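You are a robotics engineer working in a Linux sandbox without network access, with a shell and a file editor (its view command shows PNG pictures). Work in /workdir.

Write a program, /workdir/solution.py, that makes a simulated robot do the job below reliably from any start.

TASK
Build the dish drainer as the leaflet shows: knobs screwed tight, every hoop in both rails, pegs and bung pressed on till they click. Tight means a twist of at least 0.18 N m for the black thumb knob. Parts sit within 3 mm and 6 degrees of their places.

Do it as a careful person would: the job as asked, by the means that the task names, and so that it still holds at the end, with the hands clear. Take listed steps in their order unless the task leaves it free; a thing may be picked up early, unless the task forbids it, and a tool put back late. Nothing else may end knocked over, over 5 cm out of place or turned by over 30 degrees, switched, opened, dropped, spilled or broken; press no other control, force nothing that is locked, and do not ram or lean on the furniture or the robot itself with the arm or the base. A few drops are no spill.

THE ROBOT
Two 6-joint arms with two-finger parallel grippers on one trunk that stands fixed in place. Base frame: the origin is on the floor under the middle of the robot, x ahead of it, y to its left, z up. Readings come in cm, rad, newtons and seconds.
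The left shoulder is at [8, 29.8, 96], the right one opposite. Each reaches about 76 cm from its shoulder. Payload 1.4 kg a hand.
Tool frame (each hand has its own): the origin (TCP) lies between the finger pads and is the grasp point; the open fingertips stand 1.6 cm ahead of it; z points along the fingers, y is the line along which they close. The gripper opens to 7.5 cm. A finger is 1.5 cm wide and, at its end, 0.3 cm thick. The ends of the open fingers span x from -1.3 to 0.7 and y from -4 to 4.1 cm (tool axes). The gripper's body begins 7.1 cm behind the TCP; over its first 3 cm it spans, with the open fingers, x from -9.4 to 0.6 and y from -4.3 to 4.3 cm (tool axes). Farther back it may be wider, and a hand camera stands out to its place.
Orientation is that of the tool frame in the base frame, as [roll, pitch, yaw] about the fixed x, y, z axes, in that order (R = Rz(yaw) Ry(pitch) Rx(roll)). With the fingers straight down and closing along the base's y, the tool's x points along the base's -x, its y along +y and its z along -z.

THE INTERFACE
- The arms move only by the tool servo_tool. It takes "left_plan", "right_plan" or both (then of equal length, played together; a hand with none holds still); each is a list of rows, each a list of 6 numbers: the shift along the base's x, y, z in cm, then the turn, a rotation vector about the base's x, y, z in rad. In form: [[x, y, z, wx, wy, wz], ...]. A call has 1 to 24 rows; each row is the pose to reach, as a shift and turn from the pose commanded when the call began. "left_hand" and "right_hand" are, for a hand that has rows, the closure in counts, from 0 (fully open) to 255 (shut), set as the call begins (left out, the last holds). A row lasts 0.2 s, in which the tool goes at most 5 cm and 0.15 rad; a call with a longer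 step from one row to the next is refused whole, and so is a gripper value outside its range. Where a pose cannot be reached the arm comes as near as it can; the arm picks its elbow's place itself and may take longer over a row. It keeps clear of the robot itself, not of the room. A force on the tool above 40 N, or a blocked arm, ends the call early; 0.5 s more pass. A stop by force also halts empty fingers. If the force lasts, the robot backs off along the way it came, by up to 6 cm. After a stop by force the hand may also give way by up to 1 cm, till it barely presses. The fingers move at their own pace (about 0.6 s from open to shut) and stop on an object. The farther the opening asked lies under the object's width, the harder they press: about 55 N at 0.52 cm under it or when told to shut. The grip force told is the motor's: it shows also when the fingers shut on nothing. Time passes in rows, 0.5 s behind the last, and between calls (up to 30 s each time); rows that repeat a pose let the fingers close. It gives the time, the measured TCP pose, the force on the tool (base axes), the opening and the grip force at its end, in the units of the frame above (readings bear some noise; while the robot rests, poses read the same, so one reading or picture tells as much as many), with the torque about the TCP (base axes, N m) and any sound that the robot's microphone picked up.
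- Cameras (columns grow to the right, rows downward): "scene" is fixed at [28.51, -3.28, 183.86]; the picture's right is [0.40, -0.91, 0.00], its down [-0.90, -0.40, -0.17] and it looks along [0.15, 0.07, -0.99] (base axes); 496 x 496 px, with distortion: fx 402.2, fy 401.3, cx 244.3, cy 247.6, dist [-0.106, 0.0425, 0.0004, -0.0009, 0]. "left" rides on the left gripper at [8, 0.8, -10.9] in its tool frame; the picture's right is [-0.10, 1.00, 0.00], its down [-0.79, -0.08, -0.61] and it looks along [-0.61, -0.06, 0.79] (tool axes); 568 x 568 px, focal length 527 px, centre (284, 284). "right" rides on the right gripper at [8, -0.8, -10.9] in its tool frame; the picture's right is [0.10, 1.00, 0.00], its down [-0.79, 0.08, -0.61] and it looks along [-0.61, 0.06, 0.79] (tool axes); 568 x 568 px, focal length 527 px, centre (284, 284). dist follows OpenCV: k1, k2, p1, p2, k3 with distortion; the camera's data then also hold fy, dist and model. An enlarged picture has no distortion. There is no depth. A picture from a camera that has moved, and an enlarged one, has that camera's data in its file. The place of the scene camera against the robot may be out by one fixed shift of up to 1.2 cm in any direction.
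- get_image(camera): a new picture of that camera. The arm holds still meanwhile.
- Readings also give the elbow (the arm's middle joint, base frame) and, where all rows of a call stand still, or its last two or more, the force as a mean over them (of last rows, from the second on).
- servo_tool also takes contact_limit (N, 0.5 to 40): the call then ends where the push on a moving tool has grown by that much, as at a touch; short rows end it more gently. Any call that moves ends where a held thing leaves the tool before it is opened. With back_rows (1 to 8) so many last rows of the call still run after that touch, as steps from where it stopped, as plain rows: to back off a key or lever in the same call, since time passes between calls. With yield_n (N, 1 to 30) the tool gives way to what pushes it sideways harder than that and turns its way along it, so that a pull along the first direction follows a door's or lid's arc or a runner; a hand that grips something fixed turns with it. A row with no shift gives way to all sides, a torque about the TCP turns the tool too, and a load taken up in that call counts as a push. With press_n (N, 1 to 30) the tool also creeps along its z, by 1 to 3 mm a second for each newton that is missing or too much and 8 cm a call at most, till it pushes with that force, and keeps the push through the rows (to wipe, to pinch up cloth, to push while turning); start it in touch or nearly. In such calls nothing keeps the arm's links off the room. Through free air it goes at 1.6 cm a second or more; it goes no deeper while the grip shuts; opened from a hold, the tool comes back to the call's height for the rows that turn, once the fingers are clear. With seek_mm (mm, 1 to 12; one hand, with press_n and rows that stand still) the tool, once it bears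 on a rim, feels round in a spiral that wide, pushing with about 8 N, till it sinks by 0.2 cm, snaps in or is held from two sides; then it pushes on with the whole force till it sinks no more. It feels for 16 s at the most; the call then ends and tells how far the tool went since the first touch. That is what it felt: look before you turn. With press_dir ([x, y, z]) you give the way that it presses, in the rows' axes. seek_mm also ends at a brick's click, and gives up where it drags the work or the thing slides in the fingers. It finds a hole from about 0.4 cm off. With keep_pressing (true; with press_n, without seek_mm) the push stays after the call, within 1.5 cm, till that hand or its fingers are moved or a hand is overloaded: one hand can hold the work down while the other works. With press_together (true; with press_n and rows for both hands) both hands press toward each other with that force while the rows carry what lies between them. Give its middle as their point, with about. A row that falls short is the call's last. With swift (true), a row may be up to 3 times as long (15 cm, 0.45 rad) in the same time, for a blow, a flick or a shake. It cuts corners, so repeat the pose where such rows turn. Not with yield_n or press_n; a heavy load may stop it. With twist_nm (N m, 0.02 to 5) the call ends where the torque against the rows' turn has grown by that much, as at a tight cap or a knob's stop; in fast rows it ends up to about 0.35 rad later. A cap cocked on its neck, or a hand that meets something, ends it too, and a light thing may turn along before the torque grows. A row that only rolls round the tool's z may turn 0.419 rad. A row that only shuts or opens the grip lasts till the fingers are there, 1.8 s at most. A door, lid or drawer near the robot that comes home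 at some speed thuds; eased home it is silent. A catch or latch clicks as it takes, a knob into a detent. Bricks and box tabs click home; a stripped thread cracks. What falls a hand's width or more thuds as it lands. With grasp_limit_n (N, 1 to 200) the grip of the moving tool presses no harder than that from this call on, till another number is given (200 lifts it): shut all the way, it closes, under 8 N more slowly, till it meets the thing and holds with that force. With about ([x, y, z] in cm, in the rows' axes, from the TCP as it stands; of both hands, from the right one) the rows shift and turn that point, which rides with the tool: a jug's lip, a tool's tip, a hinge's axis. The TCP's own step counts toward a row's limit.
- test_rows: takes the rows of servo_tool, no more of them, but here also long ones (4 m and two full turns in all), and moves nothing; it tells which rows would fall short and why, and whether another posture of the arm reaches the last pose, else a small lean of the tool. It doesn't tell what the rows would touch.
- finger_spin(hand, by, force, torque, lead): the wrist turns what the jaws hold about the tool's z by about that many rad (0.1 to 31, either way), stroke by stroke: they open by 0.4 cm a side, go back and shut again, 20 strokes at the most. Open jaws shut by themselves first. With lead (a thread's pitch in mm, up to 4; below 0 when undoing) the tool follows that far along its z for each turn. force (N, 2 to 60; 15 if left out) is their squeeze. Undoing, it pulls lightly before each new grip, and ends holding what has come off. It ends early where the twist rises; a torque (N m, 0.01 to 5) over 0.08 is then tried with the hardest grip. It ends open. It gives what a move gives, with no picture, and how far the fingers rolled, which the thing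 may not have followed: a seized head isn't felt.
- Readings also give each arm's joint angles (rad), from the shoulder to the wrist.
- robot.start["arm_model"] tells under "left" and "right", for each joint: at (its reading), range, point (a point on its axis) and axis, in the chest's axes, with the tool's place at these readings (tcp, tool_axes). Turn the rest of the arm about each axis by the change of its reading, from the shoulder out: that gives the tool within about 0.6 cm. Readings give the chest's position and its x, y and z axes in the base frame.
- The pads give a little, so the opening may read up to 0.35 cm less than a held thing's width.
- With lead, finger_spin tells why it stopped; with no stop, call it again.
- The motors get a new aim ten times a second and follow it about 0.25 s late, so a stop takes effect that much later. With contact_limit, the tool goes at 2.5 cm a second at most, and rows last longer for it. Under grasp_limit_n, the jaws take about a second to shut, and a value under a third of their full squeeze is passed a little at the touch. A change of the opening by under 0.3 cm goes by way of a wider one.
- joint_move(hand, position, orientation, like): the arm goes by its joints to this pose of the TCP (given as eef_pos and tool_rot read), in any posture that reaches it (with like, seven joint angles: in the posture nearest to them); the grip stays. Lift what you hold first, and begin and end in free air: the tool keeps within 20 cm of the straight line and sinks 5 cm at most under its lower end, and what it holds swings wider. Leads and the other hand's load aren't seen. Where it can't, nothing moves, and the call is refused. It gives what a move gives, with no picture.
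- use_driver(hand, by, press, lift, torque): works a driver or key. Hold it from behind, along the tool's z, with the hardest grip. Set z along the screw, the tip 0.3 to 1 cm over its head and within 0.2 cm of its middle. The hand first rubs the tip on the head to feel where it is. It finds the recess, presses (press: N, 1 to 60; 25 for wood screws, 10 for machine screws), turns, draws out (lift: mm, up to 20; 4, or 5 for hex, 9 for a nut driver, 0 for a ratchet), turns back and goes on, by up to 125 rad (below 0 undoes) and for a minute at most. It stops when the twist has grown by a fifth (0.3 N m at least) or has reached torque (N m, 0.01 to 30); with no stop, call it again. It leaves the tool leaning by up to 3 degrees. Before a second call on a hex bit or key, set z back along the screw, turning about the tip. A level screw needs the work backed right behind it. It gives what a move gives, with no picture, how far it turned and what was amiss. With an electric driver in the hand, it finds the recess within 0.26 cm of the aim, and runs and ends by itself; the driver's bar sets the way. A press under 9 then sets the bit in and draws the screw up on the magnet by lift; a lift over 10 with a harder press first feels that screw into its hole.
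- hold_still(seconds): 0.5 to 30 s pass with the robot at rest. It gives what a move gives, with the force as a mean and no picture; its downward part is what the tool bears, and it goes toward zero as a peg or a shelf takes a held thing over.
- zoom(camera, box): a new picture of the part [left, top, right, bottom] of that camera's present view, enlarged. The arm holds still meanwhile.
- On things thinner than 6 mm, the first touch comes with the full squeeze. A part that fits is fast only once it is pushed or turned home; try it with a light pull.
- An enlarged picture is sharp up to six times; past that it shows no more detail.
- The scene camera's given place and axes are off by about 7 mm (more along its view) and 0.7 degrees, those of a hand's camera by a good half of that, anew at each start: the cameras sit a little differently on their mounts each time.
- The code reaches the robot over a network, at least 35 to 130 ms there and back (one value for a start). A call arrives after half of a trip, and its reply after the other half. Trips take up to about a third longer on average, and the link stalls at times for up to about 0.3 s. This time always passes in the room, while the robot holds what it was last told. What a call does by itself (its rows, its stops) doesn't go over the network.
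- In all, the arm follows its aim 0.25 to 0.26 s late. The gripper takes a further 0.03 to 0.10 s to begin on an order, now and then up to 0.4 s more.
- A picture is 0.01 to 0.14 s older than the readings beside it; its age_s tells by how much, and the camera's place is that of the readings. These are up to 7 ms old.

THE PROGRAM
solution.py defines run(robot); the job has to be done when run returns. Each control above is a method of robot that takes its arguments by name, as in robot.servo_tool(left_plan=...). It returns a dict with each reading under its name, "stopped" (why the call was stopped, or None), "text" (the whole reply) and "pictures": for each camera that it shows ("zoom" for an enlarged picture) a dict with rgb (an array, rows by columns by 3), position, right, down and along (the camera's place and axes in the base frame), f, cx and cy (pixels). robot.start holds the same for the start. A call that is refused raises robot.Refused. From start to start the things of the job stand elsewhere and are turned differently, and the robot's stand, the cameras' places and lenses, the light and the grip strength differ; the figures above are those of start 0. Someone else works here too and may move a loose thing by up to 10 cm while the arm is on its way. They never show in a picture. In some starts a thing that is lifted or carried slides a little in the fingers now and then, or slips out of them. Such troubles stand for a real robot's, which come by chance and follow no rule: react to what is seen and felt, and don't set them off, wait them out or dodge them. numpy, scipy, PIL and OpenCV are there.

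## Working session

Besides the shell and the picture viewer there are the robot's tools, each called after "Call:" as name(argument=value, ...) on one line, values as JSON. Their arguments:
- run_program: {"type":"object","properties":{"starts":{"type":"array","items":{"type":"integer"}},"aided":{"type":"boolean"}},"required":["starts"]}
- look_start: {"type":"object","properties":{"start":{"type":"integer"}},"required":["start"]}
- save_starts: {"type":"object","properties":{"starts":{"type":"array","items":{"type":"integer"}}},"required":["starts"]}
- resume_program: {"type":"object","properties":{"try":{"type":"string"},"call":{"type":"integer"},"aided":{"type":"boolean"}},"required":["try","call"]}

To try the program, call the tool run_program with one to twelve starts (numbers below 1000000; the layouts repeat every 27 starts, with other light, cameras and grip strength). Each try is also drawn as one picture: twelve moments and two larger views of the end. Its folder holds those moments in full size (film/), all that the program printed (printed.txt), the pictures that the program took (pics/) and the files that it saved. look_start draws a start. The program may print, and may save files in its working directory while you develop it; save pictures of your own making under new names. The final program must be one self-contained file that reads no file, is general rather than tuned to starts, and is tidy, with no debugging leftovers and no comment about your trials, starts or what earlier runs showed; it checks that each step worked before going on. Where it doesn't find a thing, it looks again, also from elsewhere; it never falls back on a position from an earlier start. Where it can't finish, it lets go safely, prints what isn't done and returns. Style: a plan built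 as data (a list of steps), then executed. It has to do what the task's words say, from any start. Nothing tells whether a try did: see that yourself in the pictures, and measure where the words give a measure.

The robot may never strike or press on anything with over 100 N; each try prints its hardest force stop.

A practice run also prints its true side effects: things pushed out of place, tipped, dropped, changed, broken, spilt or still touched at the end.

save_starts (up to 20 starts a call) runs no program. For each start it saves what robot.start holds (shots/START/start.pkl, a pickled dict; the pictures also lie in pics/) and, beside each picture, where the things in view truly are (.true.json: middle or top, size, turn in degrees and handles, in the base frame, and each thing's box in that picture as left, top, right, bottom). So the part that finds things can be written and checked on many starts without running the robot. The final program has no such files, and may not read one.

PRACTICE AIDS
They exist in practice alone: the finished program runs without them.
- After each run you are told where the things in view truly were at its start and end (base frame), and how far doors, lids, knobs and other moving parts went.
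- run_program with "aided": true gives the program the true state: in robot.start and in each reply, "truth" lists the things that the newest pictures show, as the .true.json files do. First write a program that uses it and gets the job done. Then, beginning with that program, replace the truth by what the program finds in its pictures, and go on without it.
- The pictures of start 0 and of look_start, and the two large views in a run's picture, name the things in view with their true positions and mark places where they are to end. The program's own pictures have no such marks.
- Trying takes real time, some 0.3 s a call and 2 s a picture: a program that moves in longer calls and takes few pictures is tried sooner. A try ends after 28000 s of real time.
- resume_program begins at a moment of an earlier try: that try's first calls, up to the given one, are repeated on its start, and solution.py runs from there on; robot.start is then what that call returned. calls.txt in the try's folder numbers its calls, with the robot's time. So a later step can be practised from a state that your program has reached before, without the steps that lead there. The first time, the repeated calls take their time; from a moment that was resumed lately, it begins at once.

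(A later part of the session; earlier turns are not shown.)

```bash
cd /workdir && cat src/a_geometry.py src/b_vision.py
```

```text
"""Builds the dish drainer of the leaflet with two arms and their hand cameras.

Lengths are in cm and poses are 4 x 4 matrices. The arms first calibrate
themselves on the drainer's base; from then on every part is measured by fitting
its outline to a picture, before it is gripped, in the hand and in its place.
"""
import copy
import itertools
import math
from collections import namedtuple
from functools import cached_property, lru_cache

import cv2
import numpy as np
from scipy.ndimage import maximum_filter1d
from scipy.optimize import least_squares, linear_sum_assignment
from scipy.spatial import ConvexHull
from scipy.spatial.transform import Rotation

# ---------------------------------------------------------------- geometry

X, Y, Z = np.eye(3)
DEG = np.pi / 180
norm, inv = np.linalg.norm, np.linalg.inv


def rot(vector):
    return cv2.Rodrigues(np.asarray(vector, float))[0]


def rotvec(matrix):
    return cv2.Rodrigues(np.ascontiguousarray(matrix[:3, :3]))[0].ravel()


def pose(position=(0, 0, 0), rotation=np.eye(3)):
    result = np.eye(4)
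    result[:3, :3], result[:3, 3] = rotation, position
    return result


def turn(vector, about=(0, 0, 0)):
    """The motion that turns by a rotation vector about a point."""
    rotation = rot(vector)
    return pose(about - rotation @ about, rotation)


def raised(T, height):
    return pose(Z * height) @ T


def apply(T, points):
    return np.asarray(points, float) @ T[:3, :3].T + T[:3, 3]


def unit(vector):
    return vector / (norm(vector, axis=-1, keepdims=True) + 1e-12)


def angle(a, b):
    return np.arccos(np.clip(unit(a) @ unit(b), -1, 1))


def swing(a, b):
    """The shortest rotation vector that takes direction a to direction b."""
    axis = np.cross(a, b)
    if norm(axis) < 1e-9:
        axis = np.cross(a, X if abs(a[0]) < 0.9 else Y)
    return unit(axis) * angle(a, b)


def change(start, end):
    """Shift and turn, in the outer axes, from one pose to another."""
    return np.r_[end[:3, 3] - start[:3, 3], rotvec(end[:3, :3] @ start[:3, :3].T)]


def changed(T, step):
    return pose(T[:3, 3] + step[:3], rot(step[3:]) @ T[:3, :3])


def between(start, end, shift=4.0, twist=0.14):
    """Evenly spaced poses after start, up to end."""
    step = change(start, end)
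    count = int(max(norm(step[:3]) / shift, norm(step[3:]) / twist)) + 1
    return [changed(start, step * k / count) for k in range(1, count + 1)]


def downward(yaw=0.0, pitch=0.0, roll=0.0):
    """Tool axes with the fingers down; pitch leans the tips away from the camera."""
    return rot(Z * yaw * DEG) @ rot(X * roll * DEG) @ rot(Y * (180 - pitch) * DEG)


def circle(radius, z, x=0.0, y=0.0, count=48):
    a = np.arange(count) * 2 * np.pi / count
    return np.c_[x + radius * np.cos(a), y + radius * np.sin(a), np.full(count, z)]


def grid(middle, half_x, half_y, step):
    xs, ys = (np.arange(-half, half + step / 2, step) for half in (half_x, half_y))
    return middle + np.stack(np.meshgrid(xs, ys, 0, indexing="ij"), -1).reshape(-1, 3)


class Solid:
    """A convex body: the hull of some points, with a coarser hull for quick tests."""

    def __init__(self, points, coarse=None):
        self.points = np.array(points, float)
        hull = ConvexHull(self.points if coarse is None else coarse)
        self.faces = np.unique(hull.equations.round(4), axis=0)
        self.middle = (self.points.min(0) + self.points.max(0)) / 2
        self.half = np.ptp(self.points, axis=0) / 2
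        self.radius = norm(self.points - self.middle, axis=1).max()
        self.triangles = hull.points[hull.simplices]

    def distance(self, points):
        """How far points lie outside (negative inside); never too large."""
        return (points @ self.faces[:, :3].T + self.faces[:, 3]).max(-1)

    def crossed(self, eye, points, margin, reach):
        """Which lines of sight meet the body within reach times their length."""
        rate = (points - eye) @ self.faces[:, :3].T + 1e-12
        at = (margin - self.faces[:, :3] @ eye - self.faces[:, 3]) / rate
        enter = np.where(rate < 0, at, 0).max(1)
        leave = np.where(rate > 0, at, np.inf).min(1)
        return np.maximum(enter, 0) < np.minimum(leave, reach)

    def skin(self, spacing):
        """Points spread over the surface."""
        found = [self.triangles.reshape(-1, 3)]
        for corners in self.triangles:
            n = int(norm(corners - np.roll(corners, 1, 0), axis=1).max() / spacing) + 1
            shares = [(i, j, n - i - j) for i in range(n + 1) for j in range(n + 1 - i)]
            found.append(np.array(shares) @ corners / n)
        found = np.vstack(found)
        return found[np.unique(np.floor(found / spacing), axis=0, return_index=True)[1]]


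def lathe(profile, x=0.0, y=0.0):
    """A round body from (radius, height) pairs."""
    return Solid(*(np.vstack([circle(r, z, x, y, n) for r, z in profile]) for n in (48, 16)))


def block(xs, ys, zs):
    along = np.linspace(*ys, int(abs(ys[1] - ys[0]) / 4) + 2)
    return Solid(list(itertools.product(xs, along, zs)))


# ---------------------------------------------------------------- pictures

Fit = namedtuple("Fit", "pose information support count")


def camera_of(picture):
    axes = np.array([picture[name] for name in ("right", "down", "along")]).T
    return pose(picture["position"], Rotation.from_matrix(axes).as_matrix())


class View:
    """A picture with the pose of its camera and the robot's own bodies in it."""

    def __init__(self, picture, camera, hidden_by=(), balance=1.0):
        self.raw, self.balance = picture["rgb"], balance
        self.f = picture["f"]
        self.centre = np.array([picture["cx"], picture["cy"]]) - 0.5
        self.size = np.array(self.raw.shape[1::-1])
        self.camera = camera
        self.hidden_by = list(hidden_by)
        self.cues = {}

    @cached_property
    def rgb(self):
        return cv2.GaussianBlur((self.raw * self.balance).astype(np.float32), (0, 0), 0.7)

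    @property
    def eye(self):
        return self.camera[:3, 3]

    def depth(self, points):
        return (points - self.eye) @ self.camera[:3, 2]

    def project(self, points):
        local = (points - self.eye) @ self.camera[:3, :3]
        return local[..., :2] / np.maximum(local[..., 2:], 0.1) * self.f + self.centre

    def ray(self, pixels):
        flat = (np.asarray(pixels) - self.centre) / self.f
        return flat @ self.camera[:3, :2].T + self.camera[:3, 2]

    def at_height(self, pixels, z):
        ray = self.ray(pixels)
        return self.eye + ray * (z - self.eye[2]) / np.minimum(ray[..., 2:], -1e-3)

    def shows(self, points, border=3):
        pixels = self.project(points)
        return ((pixels > border) & (pixels < self.size - 1 - border)).all(-1)

    def cue(self, name):
        """A picture in which the named material is brighter than its surroundings."""
        if name not in self.cues:
            r, g, b = cv2.split(np.log(self.rgb + 12))
            self.cues[name] = {
                "any": lambda: cv2.merge([r, g, b]),
                "light": lambda: (2 * r + g + b) / 4,
                "dark": lambda: -np.maximum(r, b),
                "wood": lambda: 0.8 * r - 0.6 * b,
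                "teal": lambda: g - 0.4 * r - 0.6 * b,
                "red": lambda: (r - g) / 2,
                "blue": lambda: (b - r) / 2,
                "grey": lambda: -abs(r - b) / 2,
            }[name]()
        return self.cues[name]

    def colours(self, points):
        u, v = np.clip(self.project(points).round().astype(int), 0, self.size - 1).T
        return self.rgb[v, u]

    def whitening(self, points):
        """The gains that take the colour cast out of points that are known to be white."""
        seen = self.shows(points) & ~hidden(self.eye, points, self.hidden_by)
        white = np.median(self.colours(points[seen]), axis=0) if seen.any() else np.ones(3)
        return white.mean() / white

    def has_colour(self, name, points):
        """Whether the picture has the colour of the named material at each point."""
        r, g, b = np.log(self.colours(points) + 12).T
        usual = np.log(np.median(self.rgb[:self.size[1] * 2 // 3:8, ::8].max(2)) + 12)
        return self.shows(points, 0) & {
            "wood": (r - b > 0.35) & (r - g < 0.55),
            "teal": (g - r > 0.35) & (b - g < 0.14),
            "red": r - g > 0.65,
            "black": (np.maximum(r, b) < usual - 0.3) & (abs(r - b) < 0.4),
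            None: True,
        }[name]

    def edge_maps(self, cue, reach):
        """For twelve directions, at half size: whether the cue falls that way within reach."""
        if (cue, reach) not in self.cues:
            image = cv2.GaussianBlur(self.cue(cue), (0, 0), 0.5 + reach / 12)
            du, dv = (cv2.Sobel(image, -1, *order).reshape(*image.shape[:2], -1) / -4
                      for order in ((1, 0), (0, 1)))
            maps = np.zeros((12, *(self.size[::-1] + 1) // 2), np.uint8)
            for k, (c, s, _) in enumerate(circle(1, 0, count=12).tolist()):
                fall, aside = du * c + dv * s, abs(du * s - dv * c).max(2)
                fall = np.maximum((abs(fall) if cue == "any" else fall).max(2) - 1.5 * aside, 0)
                weight = (255 * fall ** 2 / (fall ** 2 + 0.07 ** 2)).astype(np.uint8)
                weight = cv2.dilate(weight, np.ones((2 * reach + 1,) * 2, np.uint8))
                maps[k, 1:-1, 1:-1] = cv2.blur(weight, (reach | 1,) * 2)[::2, ::2][1:-1, 1:-1]
            self.cues[cue, reach] = maps
        return self.cues[cue, reach]

    def unbounded(self):
        """The same camera with no border to its picture and nothing in its way."""
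        wide = copy.copy(self)
        wide.centre, wide.size, wide.hidden_by = self.centre + 3000, self.size + 6000, []
        return wide

    def box_round(self, points, least=0):
        """The square part of the picture that shows the points."""
        pixels = self.project(np.asarray(points))
        side = min(max(np.ptp(pixels, axis=0).max(), least, self.size[0] / 6), self.size.min())
        corner = np.clip((pixels.min(0) + pixels.max(0) - side) / 2, 0, self.size - side).astype(int)
        return [*corner.tolist(), *(corner + int(side)).tolist()]

    def sample(self, image, pixels):
        pixels = pixels.astype(np.float32)
        return cv2.remap(image, pixels[..., 0], pixels[..., 1], cv2.INTER_LINEAR,
                         borderMode=cv2.BORDER_REPLICATE)

    def edges_near(self, cue, pixels, normals, span, keep=4):
        """Offsets along each normal, and weights, of the edges where the cue falls."""
        line = pixels[:, None] + normals[:, None] * np.arange(-span - 2, span + 3)[:, None]
        side = normals[:, None, ::-1] * [1.2, -1.2]
        colour, value = (sum(self.sample(image, line + side * k) for k in (-1, 0, 1)) / 3
                         for image in (self.rgb, self.cue(cue)))
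        slope = norm(colour[:, :-2] - colour[:, 2:], axis=2)
        left, mid, right = slope[:, :-2], slope[:, 1:-1], slope[:, 2:]
        offset = 0.5 * (left - right) / np.minimum(left - 2 * mid + right, -1e-6)
        offset = np.clip(offset, -1, 1) + np.arange(-span, span + 1)
        fall = value[:, 1:-3] - value[:, 3:-1]
        fall = norm(fall, axis=2) / 1.5 if cue == "any" else np.maximum(fall, 0)
        fall = fall * ((mid >= left) & (mid > right))
        weight = fall ** 2 / (fall ** 2 + 0.06 ** 2)
        weight *= fall / (maximum_filter1d(fall, 9, axis=1) + 1e-6)
        best = np.argsort(-weight, axis=1)[:, :keep]
        return np.take_along_axis(offset, best, 1), np.take_along_axis(weight, best, 1)


def hidden(eye, points, bodies, reach=1.0):
    """Which points are covered by bodies, given as (solid, pose, margin)."""
    covered = np.zeros(len(points), bool)
    sight = unit(points - eye)
    for solid, T, margin in bodies:
        to_middle = apply(T, solid.middle) - eye
        off_line = to_middle @ to_middle - (sight @ to_middle) ** 2
        near = (off_line < (solid.radius + margin + 0.1) ** 2) & ~covered
        if near.any():
            back = inv(T)
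            covered[near] = solid.crossed(apply(back, eye), apply(back, points[near]),
                                          margin, reach)
    return covered


def outline(view, points):
    """Samples of the outline of a convex set of points: places and outward normals."""
    points = points[view.depth(points) > 1.5]
    nothing = np.zeros((0, 3)), np.zeros((0, 2))
    if len(points) < 3:
        return nothing
    pixels = view.project(points)
    if (pixels.max(0) < 0).any() or (pixels.min(0) > view.size).any():
        return nothing
    first = cv2.convexHull(pixels.astype(np.float32), returnPoints=False).ravel()
    second = np.roll(first, -1)
    sides = pixels[second] - pixels[first]
    ends = np.r_[0, np.cumsum(norm(sides, axis=1))]
    count = int(2.5 * np.sqrt(ends[-1]) + ends[-1] / 30) + 1
    at = (np.arange(count) + 0.5) * ends[-1] / count
    k = np.searchsorted(ends, at) - 1
    share = (at - ends[k]) / (ends[k + 1] - ends[k])
    a, b = points[first[k]], points[second[k]]
    share = share * view.depth(a) / (share * view.depth(a) + (1 - share) * view.depth(b))
    places = a + (b - a) * share[:, None]
    keep = view.shows(places)
    return places[keep], unit(sides[k][keep, ::-1] * [1, -1])


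def edge_evidence(shape, T, frame, spread, views, bodies):
    """For each edge sample: pixels per unit of motion in frame, and the edges near it."""
    gains, offsets, weights = [np.zeros((0, 6))], [np.zeros((0, 4))], [np.zeros((0, 4))]
    for view in views:
        places, normals, cues = shape.visible_edges(T, view, bodies)
        pixels = view.project(places)
        slope = -(normals * (pixels - view.centre)).sum(1)
        push = np.c_[normals * view.f, slope] / view.depth(places)[:, None]
        push = push @ view.camera[:3, :3].T @ frame[:3, :3]
        gain = np.c_[push, np.cross(apply(inv(frame), places), push)]
        for cue in np.unique(cues):
            mine = cues == cue
            span = int(min(6 + 3 * np.median(norm(gain[mine] * spread, axis=1)), 110))
            offset, weight = view.edges_near(cue, pixels[mine], normals[mine], span)
            gains.append(gain[mine])
            offsets.append(offset)
            weights.append(weight)
    return np.vstack(gains), np.vstack(offsets), np.vstack(weights)


def settle_on_edges(gains, offsets, weights, starts, widths, mean):
    """Pulls each start (in units of the prior) onto the edges; returns the best one."""
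    x = starts
    outer = (gains[:, :, None] * gains[:, None]).reshape(-1, 36)
    for width in widths:
        miss = offsets - (x @ gains.T)[..., None]
        match = weights * np.exp(-0.5 * (miss / width) ** 2)
        share = match / (match.sum(2, keepdims=True) + 0.2) / (2.5 * width) ** 2
        information = (share.sum(2) @ outer).reshape(-1, 6, 6)
        pull = (share * offsets).sum(2) @ gains + mean
        x = np.linalg.solve(information + np.eye(6), pull[..., None])[..., 0]
    best = np.argmax(match.max(2).sum(1) - ((x - mean) ** 2).sum(1))
    return x[best], information[best], match[best].max(1).mean()


def fit(shape, guess, views, spread, bodies=(), frame=None):
    """Moves a shape from a guess onto the edges in the views.

    spread says how far the guess may be off, along and about the axes of frame
    (by default the world's axes at the shape's origin). The support of the result
    is the share of the expected edges that the pictures confirm.
    """
    frame = pose(guess[:3, 3]) if frame is None else frame
    spread = np.array(spread, float) * [1, 1, 1, DEG, DEG, DEG]
    total, T = np.zeros(6), guess
    for scale in (1.0, 0.15, 0.0, 0.0):
        gains, offsets, weights = edge_evidence(shape, T, frame, spread * scale, views, bodies)
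        if len(gains) < 12:
            return Fit(guess, np.zeros((6, 6)), 0.0, len(gains))
        gains = gains * spread
        starts = np.zeros((1, 6))
        if scale:
            starts = np.r_[starts, np.random.default_rng(0).normal(0, 1.2 * scale, (47, 6))]
        widest = max(2.0, 0.5 * scale * np.median(norm(gains, axis=1)))
        widths = np.r_[np.geomspace(widest, 1.0, 9), 1.0]
        x, information, support = settle_on_edges(gains, offsets, weights, starts, widths, -total)
        total += x
        step = x * spread
        T = frame @ pose(step[:3], rot(step[3:])) @ inv(frame) @ T
        frame = frame @ pose(step[:3])
    return Fit(T, information / np.outer(spread, spread), support, len(gains))


def search(shape, view, stances, places, slack, keep=4):
    """The poses, of all stances at all places, whose edges the view confirms best.

    A stance is a pose that is shifted by a place; edges may be off by slack.
    """
    middle = places[norm(places - places.mean(0), axis=1).argmin()]
    reach = int(np.clip(round(slack * view.f / view.depth(middle)), 1, 24))
    bare = view.unbounded()
    shifts = ((places - middle) @ view.camera[:3, :3]).astype(np.float32)
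    found = []
    for stance in stances:
        points, normals, cues = shape.visible_edges(pose(middle) @ stance, bare, [])
        if len(points) < 12:
            continue
        points = ((points - view.eye) @ view.camera[:3, :3]).astype(np.float32)
        ways = np.round(np.arctan2(normals[:, 1], normals[:, 0]) * 6 / np.pi).astype(int) % 12
        tried = np.arange(len(places))
        for count, survivors in ((24, 80), (200, 12)):
            chosen = np.zeros(len(points), bool)
            chosen[np.linspace(0, len(points) - 1, count).astype(int)] = True
            scores = np.zeros(len(tried))
            for cue in np.unique(cues[chosen]):
                mine = chosen & (cues == cue)
                local = points[mine] + shifts[tried, None]
                pixels = local[..., :2] / np.maximum(local[..., 2:], 1) * view.f + view.centre
                u, v = np.moveaxis((np.clip(pixels + 1, 0, view.size - 1) / 2).astype(int), -1, 0)
                scores += view.edge_maps(cue, reach)[ways[mine], v, u].sum(1) / (255 * chosen.sum())
            best = np.argsort(-scores)[:survivors]
            tried, scores = tried[best], scores[best]
        found += [(score, k, stance) for score, k in zip(scores, tried)]
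    poses = []
    for _, k, stance in sorted(found, key=lambda entry: -entry[0])[:300]:
        T = pose(places[k]) @ stance
        steps = (change(T, other) for other in poses)
        if len(poses) < keep and all(norm(s[:3]) > 4 * slack or norm(s[3:]) > 0.7 for s in steps):
            poses.append(T)
    return poses
```

```bash
cd /workdir && cat src/c_parts.py src/d_arm.py
```

```text
# ---------------------------------------------------------------- shapes

Edge = namedtuple("Edge", "points cue facing merges", defaults=(None, False))


class Shape:
    """Convex solids, and the outlines by which they are known in a picture."""

    def __init__(self, solids, edges=(), cue=None):
        self.solids = solids
        self.edges = [Edge(s.points, cue, merges=True) for s in solids if cue] + list(edges)
        self.radius = max(norm(s.points, axis=1).max() for s in solids)

    @cached_property
    def skin(self):
        return np.vstack([s.skin(min(0.25 + s.radius / 20, 1.5)) for s in self.solids])

    def bodies(self, T, margin=0.0):
        return [(solid, T, margin) for solid in self.solids]

    def visible_edges(self, T, view, bodies):
        """The edges that a view shows: places, outward normals and cues."""
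        eye = apply(inv(T), view.eye)
        places, normals, cues = [np.zeros((0, 3))], [np.zeros((0, 2))], []
        for edge in self.edges:
            if edge.facing is not None and unit(eye - edge.points.mean(0)) @ edge.facing < 0.15:
                continue
            points, across = outline(view, apply(T, edge.points))
            if len(points):
                others = [(s, T, -0.02) for s in self.solids if s.points is not edge.points]
                keep = ~hidden(view.eye, points, others, 9.0 if edge.merges else 0.998)
                places.append(points[keep])
                normals.append(across[keep])
                cues += [edge.cue] * keep.sum()
        places, normals = np.vstack(places), np.vstack(normals)
        keep = ~hidden(view.eye, places, view.hidden_by + list(bodies))
        return places[keep], normals[keep], np.array(cues, str)[keep]


def rounded(half_x, half_y, radius, z):
    return np.vstack([circle(radius, z, x * (half_x - radius), y * (half_y - radius), 32)
                      for x in (1, -1) for y in np.linspace(-1, 1, 9)])


FLOOR, RIM, STUD_TOP, PIN_TOP, RING_TOP, DRAIN_TOP = 0.62, 1.55, 3.72, 2.0, 1.82, 1.42
HALF_WIDTH, HALF_LENGTH = 9.8, 19.8
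STUDS = [(5, 17), (-5, 17), (5, -6), (-5, -6)]
PINS = [(0, -10.8), (-5.8, -10.8), (-5.8, -16.5)]
RING, DRAIN = (5.18, -14.6), (-0.6, -16.8)
HOOP_HOLES = [-7.5, -4.5, -1.5, 1.5, 4.5, 7.5]


def base_shape():
    a, b = HALF_WIDTH, HALF_LENGTH
    posts = [lathe([(0.3, FLOOR), (0.3, STUD_TOP - 0.15), (0.18, STUD_TOP)], *at) for at in STUDS]
    posts += [lathe([(0.49, FLOOR), (0.49, PIN_TOP - 0.14), (0.35, PIN_TOP)], *at) for at in PINS]
    posts += [lathe([(3.25, FLOOR), (3.25, RING_TOP)], *RING),
              lathe([(1.4, FLOOR), (1.4, DRAIN_TOP)], *DRAIN)]
    walls = [block((s * (a - 0.4), s * a), (1 - b, b - 1), (0, RIM)) for s in (1, -1)]
    walls += [block((1 - a, a - 1), (s * (b - 0.4), s * b), (0, RIM)) for s in (1, -1)]
    edges = [Edge(np.r_[rounded(a, b, 1.6, RIM), rounded(a, b, 1.6, 0.44)], "light"),
             Edge(circle(2.97, RING_TOP, *RING), "any"), Edge(circle(0.93, DRAIN_TOP, *DRAIN), "dark")]
    return Shape(posts + walls, edges + [Edge(post.points, "dark") for post in posts])


BASE = base_shape()
WHITE_FLOOR = grid(np.array([0, 4, FLOOR]), 7, 12, 1.0)

# Sections through a finger: z, its two ends in x, its two faces outward from the pad.
FINGER = [(1.6, 0.53, -0.71, 0, 0.24), (1.3, 0.53, -0.96, 0, 0.32), (-1.09, 0.53, -2.99, 0.06, 0.75),
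          (-4.88, 0.53, -6.18, 0.3, 2.26), (-5.5, 0.53, -8.89, 1.31, 2.58)]
PALM = block((-9.4, 0.7), (-6.5, 6.5), (-10.5, -5.3))
WRIST = lathe([(4.3, -21), (4.3, -10)], x=-4.3)
WRIST_MOTORS = Shape([block((-10, 4), (-4, 4), (-4, 11))])
LINK = block((-4.5, 4.5), (-4.5, 4.5), (-5, 30))
CAMERA = Solid([(x, y, z) for y in (-3.2, 3.2)
                for x, z in ((9.8, -9.5), (6.2, -12.3), (11.5, -11.7), (8, -14.8), (0, -15), (0, -12.5))])


@lru_cache(maxsize=64)
def hand_shape(opening):
    fingers = [Solid([(x, side * (opening / 2 + y), z) for z, *s in piece for x in s[:2] for y in s[2:]])
               for side in (1, -1) for piece in (FINGER[:3], FINGER[2:])]
    return Shape(fingers + [PALM], [Edge(f.points, "dark", merges=True) for f in fingers])


class Assembly:
    """Shapes that are fixed to each other, given as (shape, pose)."""

    def __init__(self, members):
        self.members = members

    def visible_edges(self, T, view, bodies):
        found = []
        for shape, at in self.members:
            others = [body for other, there in self.members if there is not at
                      for body in other.bodies(T @ there, -0.03)]
            found.append(shape.visible_edges(T @ at, view, others + list(bodies)))
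        return [np.concatenate(column) for column in zip(*found)]


ROUND = 24
FINGERTIP = FINGER[0][0]
Grip = namedtuple("Grip", "tool point width cost")


def pinches(point, width, depth, cost=0.0, yaw=0, roll=0):
    """Grips on a point of a part, all round the closing line; the tips pass it by depth."""
    return [Grip(pose(point, downward(yaw, pitch, roll)) @ pose(Z * (depth - FINGERTIP)),
                 np.array(point, float), width, cost + abs(pitch) / 30)
            for pitch in np.arange(-180, 180, 7.5)]


class Part(Shape):
    """A loose thing. It stands along z as it is mounted, and looks the same in so many turns.

    rests are the rotation vectors, in degrees, by which it can lie on a table.
    """

    def __init__(self, name, colour, turns, rests, grips, solids, edges=(), cue=None):
        super().__init__(solids, edges, cue)
        self.name, self.colour, self.turns, self.grips = name, colour, turns, grips
        self.points = np.vstack([solid.points for solid in solids])
        self.middle = (self.points.min(0) + self.points.max(0)) / 2
        self.inner = np.vstack([0.75 * s.skin(s.radius / 3) + 0.25 * s.middle for s in solids])
        arms = self.inner - self.middle
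        self.leverage = np.array([norm(np.cross(arms, axis), axis=1).mean() for axis in (X, Y, Z)])
        self.rests = [self.standing(rot(np.multiply(rest, DEG))) for rest in rests]

    def standing(self, rotation):
        """The pose with this rotation that lies on z = 0, its middle over the origin."""
        return pose([*-(rotation @ self.middle)[:2], -(self.points @ rotation[2]).min()], rotation)

    def alike(self, T):
        return [T @ turn(Z * 2 * np.pi * k / self.turns) for k in range(self.turns)]

    def stances(self, step):
        """Each way of lying, turned in steps that move its ends by about step."""
        found = []
        for rest in self.rests:
            turns = self.turns if abs(rest[2, 2]) > 0.99 else 1
            extent = norm(apply(rest, self.points)[:, :2], axis=1).max()
            count = 1 if turns == ROUND else int(2 * np.pi * extent / step / turns) + 1
            found += [turn(Z * 2 * np.pi * k / count / turns) @ rest for k in range(count)]
        return found


def wire(a, b, radius):
    along = pose(a, rot(swing(Z, b - a)))
    return Solid(*(apply(along, np.r_[circle(radius, 0, count=n), circle(radius, norm(b - a), count=n)])
                   for n in (24, 8)))


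def hoop_solids():
    side = np.array([(5, 0, 0)] + [(2.8 + 2.2 * np.cos(a), 0, 7.8 + 2.2 * np.sin(a))
                                   for a in np.linspace(0, np.pi / 2, 5)])
    line = np.r_[side, side[::-1] * [-1, 1, 1]]
    return [wire(a, b, 0.26) for a, b in zip(line, line[1:])]


def fin(turned):
    return Solid(apply(turn(Z * turned), [(x, y, z) for half, z in ((2.1, 0), (2.49, 0.4), (2.49, 7.2))
                                          for x in (half, -half) for y in (0.14, -0.14)]))


RAIL = Part("rail", "wood", 2, [0 * X, 90 * X],
            [grip for x in (0, -3, 3) for grip in pinches((x, 0, 1.1), 2.4, 0.65, abs(x) / 2)],
            [Solid(list(itertools.product(np.linspace(-12.8, 12.8, 9), (-1.2, 1.2), (0, 2))))],
            [Edge(circle(0.3, 2, x), "dark", Z) for x in (-11.5, *HOOP_HOLES, 11.5)], "wood")
KNOB = Part("knob", "black", ROUND, [0 * Y, 87 * Y, 180 * Y], pinches((0, 0, 1.15), 2.7, 0.7),
            [lathe([(0.98, 0.4), (1.36, 0.65), (1.36, 1.63), (1.21, 1.8)]), lathe([(0.98, 0), (0.98, 0.5)])],
            [Edge(circle(0.35, 0), "dark", -Z)], "dark")
BUNG = Part("bung", "red", ROUND, [0 * Y, 62 * Y, 90 * Y, 180 * Y], pinches((0, 0, 1.4), 2.6, 0.35),
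            [lathe([(1.3, 0.86), (1.3, 1.8), (1.14, 2.0)]), lathe([(0.77, 0), (0.93, 0.16), (0.93, 0.96)])],
            cue="red")
HOOP = Part("hoop", None, 2, [90 * X],
            pinches((0, 0, 10), 0.5, 1.0, roll=22) + pinches((0, 0, 10), 0.5, 1.0, roll=-22),
            hoop_solids(), cue="any")
CUP = Part("cup", None, ROUND, [0 * Y, 90 * Y], pinches((0, 0, 6.6), 5.8, 1.4),
           [lathe([(2.9, 0), (2.9, 8)])], [Edge(circle(2.9, 8), "grey", Z), Edge(circle(2.68, 8), "dark", Z)], "any")
DIVIDER = Part("divider", "teal", 4, [0 * Y, 63.64 * (X + Y)], pinches((0, 0, 8.7), 1.4, 0.9),
               [fin(0), fin(np.pi / 2), lathe([(0.69, 7), (0.69, 9.65), (0.54, 9.8)])], cue="teal")
PEG = Part("peg", "teal", ROUND, [0 * Y, 95 * Y], pinches((0, 0, 7.5), 1.4, 1.4) + pinches((0, 0, 6), 1.46, 0.4, 2),
           [lathe([(0.79, 1.5), (0.68, 8.9), (0.46, 9.4)]), lathe([(1.5, 0), (1.5, 0.45), (0.79, 1.7)])],
           cue="teal")
STAND = Part("hoop stand", "wood", 2, [0 * X], [],
             [block((x - 1.05, x + 1.05), (-13.8, 13.8), (0.3, 2.6)) for x in (-5, 5)]
             + [block((-6.2, 6.2), (-13.8, 13.8), (0, 0.4))], cue="wood")
STAND_SLOTS = [pose((0, y, 0.4)) for y in (-11.5, -6.9, -2.3, 2.3, 6.9, 11.5)]
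SHEET = np.array([(x, y, z) for x, z in ((0, 0.2), (15, 26.3)) for y in np.linspace(-21, 21, 9)])
LEAFLET = Shape([Solid(np.r_[SHEET, SHEET * [1, 1, 0]])], [Edge(SHEET, "light")])
MAT = Shape([block((-18.1, 18.1), (-41.1, 41.1), (-40, 0))], [Edge(rounded(18.1, 41.1, 2.5, 0), "blue")])


# ---------------------------------------------------------------- arms

OPEN = 7.5
STIFFNESS = np.array([80, 80, 80, 10, 10, 10]) * 100.0  # N cm per rad
FRICTION = np.array([2, 6, -6, 10, 5, 10]) / 1000  # rad by which each joint trails its order

# What calibration finds, and how large each error may be expected to be.
OFFSETS, SAG, FOOT, TIP, MOUNT = np.split(np.arange(24), [6, 12, 15, 18])
ERROR_SIZES = np.repeat([3 * DEG, 1 * DEG, 1.5, 0.6, 0.35, 0.5 * DEG], [6, 6, 3, 3, 3, 3])


class Trouble(Exception):
    """Something did not go as planned; the step may be tried again."""


class Link:
    """The robot and its newest readings."""

    def __init__(self, robot):
        self.robot = robot
        self.readings = robot.start
        self.heard = ""

    def call(self, name, **arguments):
        try:
            reply = getattr(self.robot, name)(**arguments)
        except self.robot.Refused as refusal:
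            raise Trouble(f"{name} was refused: {refusal}") from None
        if "left_eef_pos" in reply:
            self.readings = reply
        self.heard += str(reply.get("heard", ""))
        return reply

    def picture(self, camera, box=None):
        if box is None:
            return self.call("get_image", camera=camera)["pictures"][camera]
        return self.call("zoom", camera=camera, box=box)["pictures"]["zoom"]


class Chain:
    """An arm's links. Its angles count from the upright, stretched arm."""

    AXES = (Z, Y, Y, Y, X, Z)

    def __init__(self, model, chest):
        at, limits, points, axes = (np.delete(model[key], 2, axis=0)
                                    for key in ("at", "range", "point", "axis"))
        points = points + chest
        tool = pose(np.add(model["tcp"], chest), np.transpose(model["tool_axes"]))
        wrist = points[5] + axes[5] * ((points[4] - points[5]) @ axes[5])
        self.foot = np.r_[points[0, :2], points[1, 2]]
        self.lengths = norm(np.diff([self.foot, *points[1:4], wrist], axis=0), axis=1)
        self.steps = [self.foot, *(self.lengths[:, None] * [X, Z, Z, Z]), np.zeros(3)]
        self.to_tool = (tool[:3, 3] - wrist) @ tool[:3, :3]
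        q = self.angles(tool)
        signs = np.sign((self.joint_axes(self.frames(q)) * axes).sum(1))
        self.limits = np.sort(q[:, None] + signs[:, None] * (limits - at[:, None]))
        self.limits[2, 0] = 0.3

    def frames(self, q):
        """The frame behind each joint, then the tool's."""
        found = [np.eye(4)]
        for step, axis, value in zip(self.steps, self.AXES, q):
            found.append(found[-1] @ pose(step, rot(axis * value)))
        return np.array(found[1:] + [found[-1] @ pose(self.to_tool)])

    def tool(self, q):
        return self.frames(q)[-1]

    def joint_axes(self, frames):
        return np.einsum("kij,kj->ki", frames[:6, :3, :3], self.AXES)

    def torques(self, q, point, force):
        """What a force at a point of the tool does to each joint."""
        frames = self.frames(q)
        levers = apply(frames[-1], point) - frames[:6, :3, 3]
        return (np.cross(levers, force) * self.joint_axes(frames)).sum(1)

    def angles(self, tool):
        out, upper, fore, last = self.lengths
        x, y, z = tool[:3, 3] - tool[:3, :3] @ self.to_tool - self.foot
        heading = math.atan2(y, x)
        R = rot(-Z * heading) @ tool[:3, :3]
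        slope = math.atan2(R[0, 2], R[2, 2]) % (2 * np.pi)
        r, z = math.hypot(x, y) - out - last * math.sin(slope), z - last * math.cos(slope)
        cosine = (r * r + z * z - upper ** 2 - fore ** 2) / (2 * upper * fore)
        elbow = math.acos(max(-1, min(1, cosine)))
        shoulder = math.atan2(r, z) - math.atan2(fore * math.sin(elbow), upper + fore * math.cos(elbow))
        return np.array([heading, shoulder, elbow, slope - shoulder - elbow,
                         math.atan2(-R[1, 2], math.hypot(R[1, 0], R[1, 1])), math.atan2(R[1, 0], R[1, 1])])

    def room(self, q):
        """How far the nearest joint is from its limit."""
        return min((q - self.limits[:, 0]).min(), (self.limits[:, 1] - q).min())


class Arm:
    """One arm, driven in true poses: its calibration stands between them and the readings."""

    def __init__(self, link, side):
        start = link.robot.start
        self.link, self.side = link, side
        self.chain = Chain(start["arm_model"][side], start["chest position"])
        self.order = self.reading
        self.given_mount = inv(self.reading) @ camera_of(start["pictures"][side])
        self.errors = np.zeros(len(ERROR_SIZES))
        self.sightings = []
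        self.balance = np.ones(3)
        self.held = self.grip = None
        self.hold = np.eye(4)

    def read(self, name):
        return np.array(self.link.readings[f"{self.side}_{name}"])

    @property
    def reading(self):
        return pose(self.read("eef_pos"), Rotation.from_euler("xyz", self.read("tool_rot")).as_matrix())

    @property
    def opening(self):
        return max(float(self.read("gripper_width")), 0.0)

    @property
    def tool(self):
        return self.corrected(self.reading, self.errors)

    @property
    def aim(self):
        return self.corrected(self.order, self.errors)

    def joint_errors(self, q, errors):
        return errors[OFFSETS] + errors[SAG] * self.chain.torques(q, (-4, 0, -12), -Z / 30)

    def corrected(self, reading, errors):
        q = self.chain.angles(reading)
        return pose(errors[FOOT]) @ self.chain.tool(q + self.joint_errors(q, errors)) @ pose(errors[TIP])

    def uncorrected(self, tool):
        true = q = self.angles(tool)
        for _ in range(2):
            q = true - self.joint_errors(q, self.errors)
        return self.chain.tool(q)

    def angles(self, tool):
        return self.chain.angles(pose(-self.errors[FOOT]) @ tool @ pose(-self.errors[TIP]))

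    def placed(self, q):
        return pose(self.errors[FOOT]) @ self.chain.tool(q) @ pose(self.errors[TIP])

    def frames(self, tool):
        return pose(self.errors[FOOT]) @ self.chain.frames(self.angles(tool))

    def room(self, tool):
        q = self.angles(tool)
        return min(self.chain.room(q), self.chain.room(q - self.errors[OFFSETS]))

    @property
    def mount(self):
        return changed(self.given_mount, self.errors[MOUNT])

    def view(self, picture):
        tool = self.tool
        return View(picture, tool @ self.mount, hand_shape(round(self.opening, 1)).bodies(tool, 0.12), self.balance)

    def foresight(self, tool):
        """What the camera would take in from a pose, with the hand open."""
        blank = self.link.robot.start["pictures"][self.side]
        return View(blank, tool @ self.mount, hand_shape(OPEN).bodies(tool, 0.6))

    def look(self):
        return self.view(self.link.picture(self.side))

    def note(self, reading, camera, information, slack):
        """Keeps where the camera was found: in the room or, with no reading, on the hand."""
        doubt = inv(information + 1e-2 * np.eye(6))
        doubt += np.diag(np.repeat([slack, 2 * slack * DEG], 3) ** 2)
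        self.sightings.append((reading, camera, inv(np.linalg.cholesky(doubt))))

    def calibrate(self):
        """Fits the errors to all sightings; returns how far off each of them is left."""
        def misses(scaled):
            errors = scaled * ERROR_SIZES
            mount = changed(self.given_mount, errors[MOUNT])
            return np.concatenate([scaled] + [
                weight @ change(camera, mount if reading is None else self.corrected(reading, errors) @ mount)
                for reading, camera, weight in self.sightings])

        result = least_squares(misses, self.errors / ERROR_SIZES + 1e-2, loss="soft_l1", f_scale=2,
                               max_nfev=25, ftol=1e-4)
        self.errors = result.x * ERROR_SIZES
        return norm(result.fun[len(ERROR_SIZES):].reshape(-1, 6), axis=1)

    def play(self, poses, rest=0, **options):
        """Moves through true poses, one row each where the speed limits allow it."""
        orders, haste = [self.order], 3 if options.get("swift") else 1
        for tool in poses:
            orders += between(orders[-1], self.uncorrected(tool), 4.8 * haste, 0.145 * haste)
        orders = orders[1:] + orders[-1:] * rest
        for first in range(0, len(orders), 24):
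            batch = orders[first:first + 24]
            options[f"{self.side}_plan"] = [change(self.order, T).tolist() for T in batch]
            reply = self.link.call("servo_tool", **options)
            self.order = batch[-1]
            if reply["stopped"] or "short" in reply["text"]:
                self.order = self.reading
                if reply["stopped"] and options.keys() & {"twist_nm", "press_n", "contact_limit"}:
                    return True
                raise Trouble(f"the {self.side} arm was stopped: {reply['stopped'] or 'out of reach'}")
        return False

    def line(self, tool, pace=1.5, rest=0):
        self.play(between(self.aim, tool, pace, 0.1), rest)

    def bent(self, tool, angles):
        return self.placed(self.angles(tool) + angles)

    def pushing(self, tool, force, point=(0, 0, 0)):
        """The order under which the soft arm, held at a pose, bears on a point with a force."""
        return self.bent(tool, self.chain.torques(self.angles(tool), point, force) / STIFFNESS)

    def quivering(self, poses):
        """The same path with the joints kept at the edge of their friction, so that they follow it."""
        return [self.bent(tool, FRICTION * side) for tool in poses for side in (1, 1, -1, -1)] + poses[-1:]

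    def creep(self, tool, pace):
        self.play(self.quivering(between(self.aim, tool, pace, pace / 10) + [tool]))

    def press(self, force, rest=5, **options):
        """Bears straight down with a force."""
        down = unit(change(self.order, self.uncorrected(raised(self.aim, -1)))[:3])
        self.play([], rest, press_n=force, press_dir=down.tolist(), **options)
        self.order = self.reading

    def set_opening(self, opening):
        counts = int(np.clip(round(255 * (1 - opening / OPEN)), 0, 255))
        self.play([], rest=2, **{f"{self.side}_hand": counts})
```

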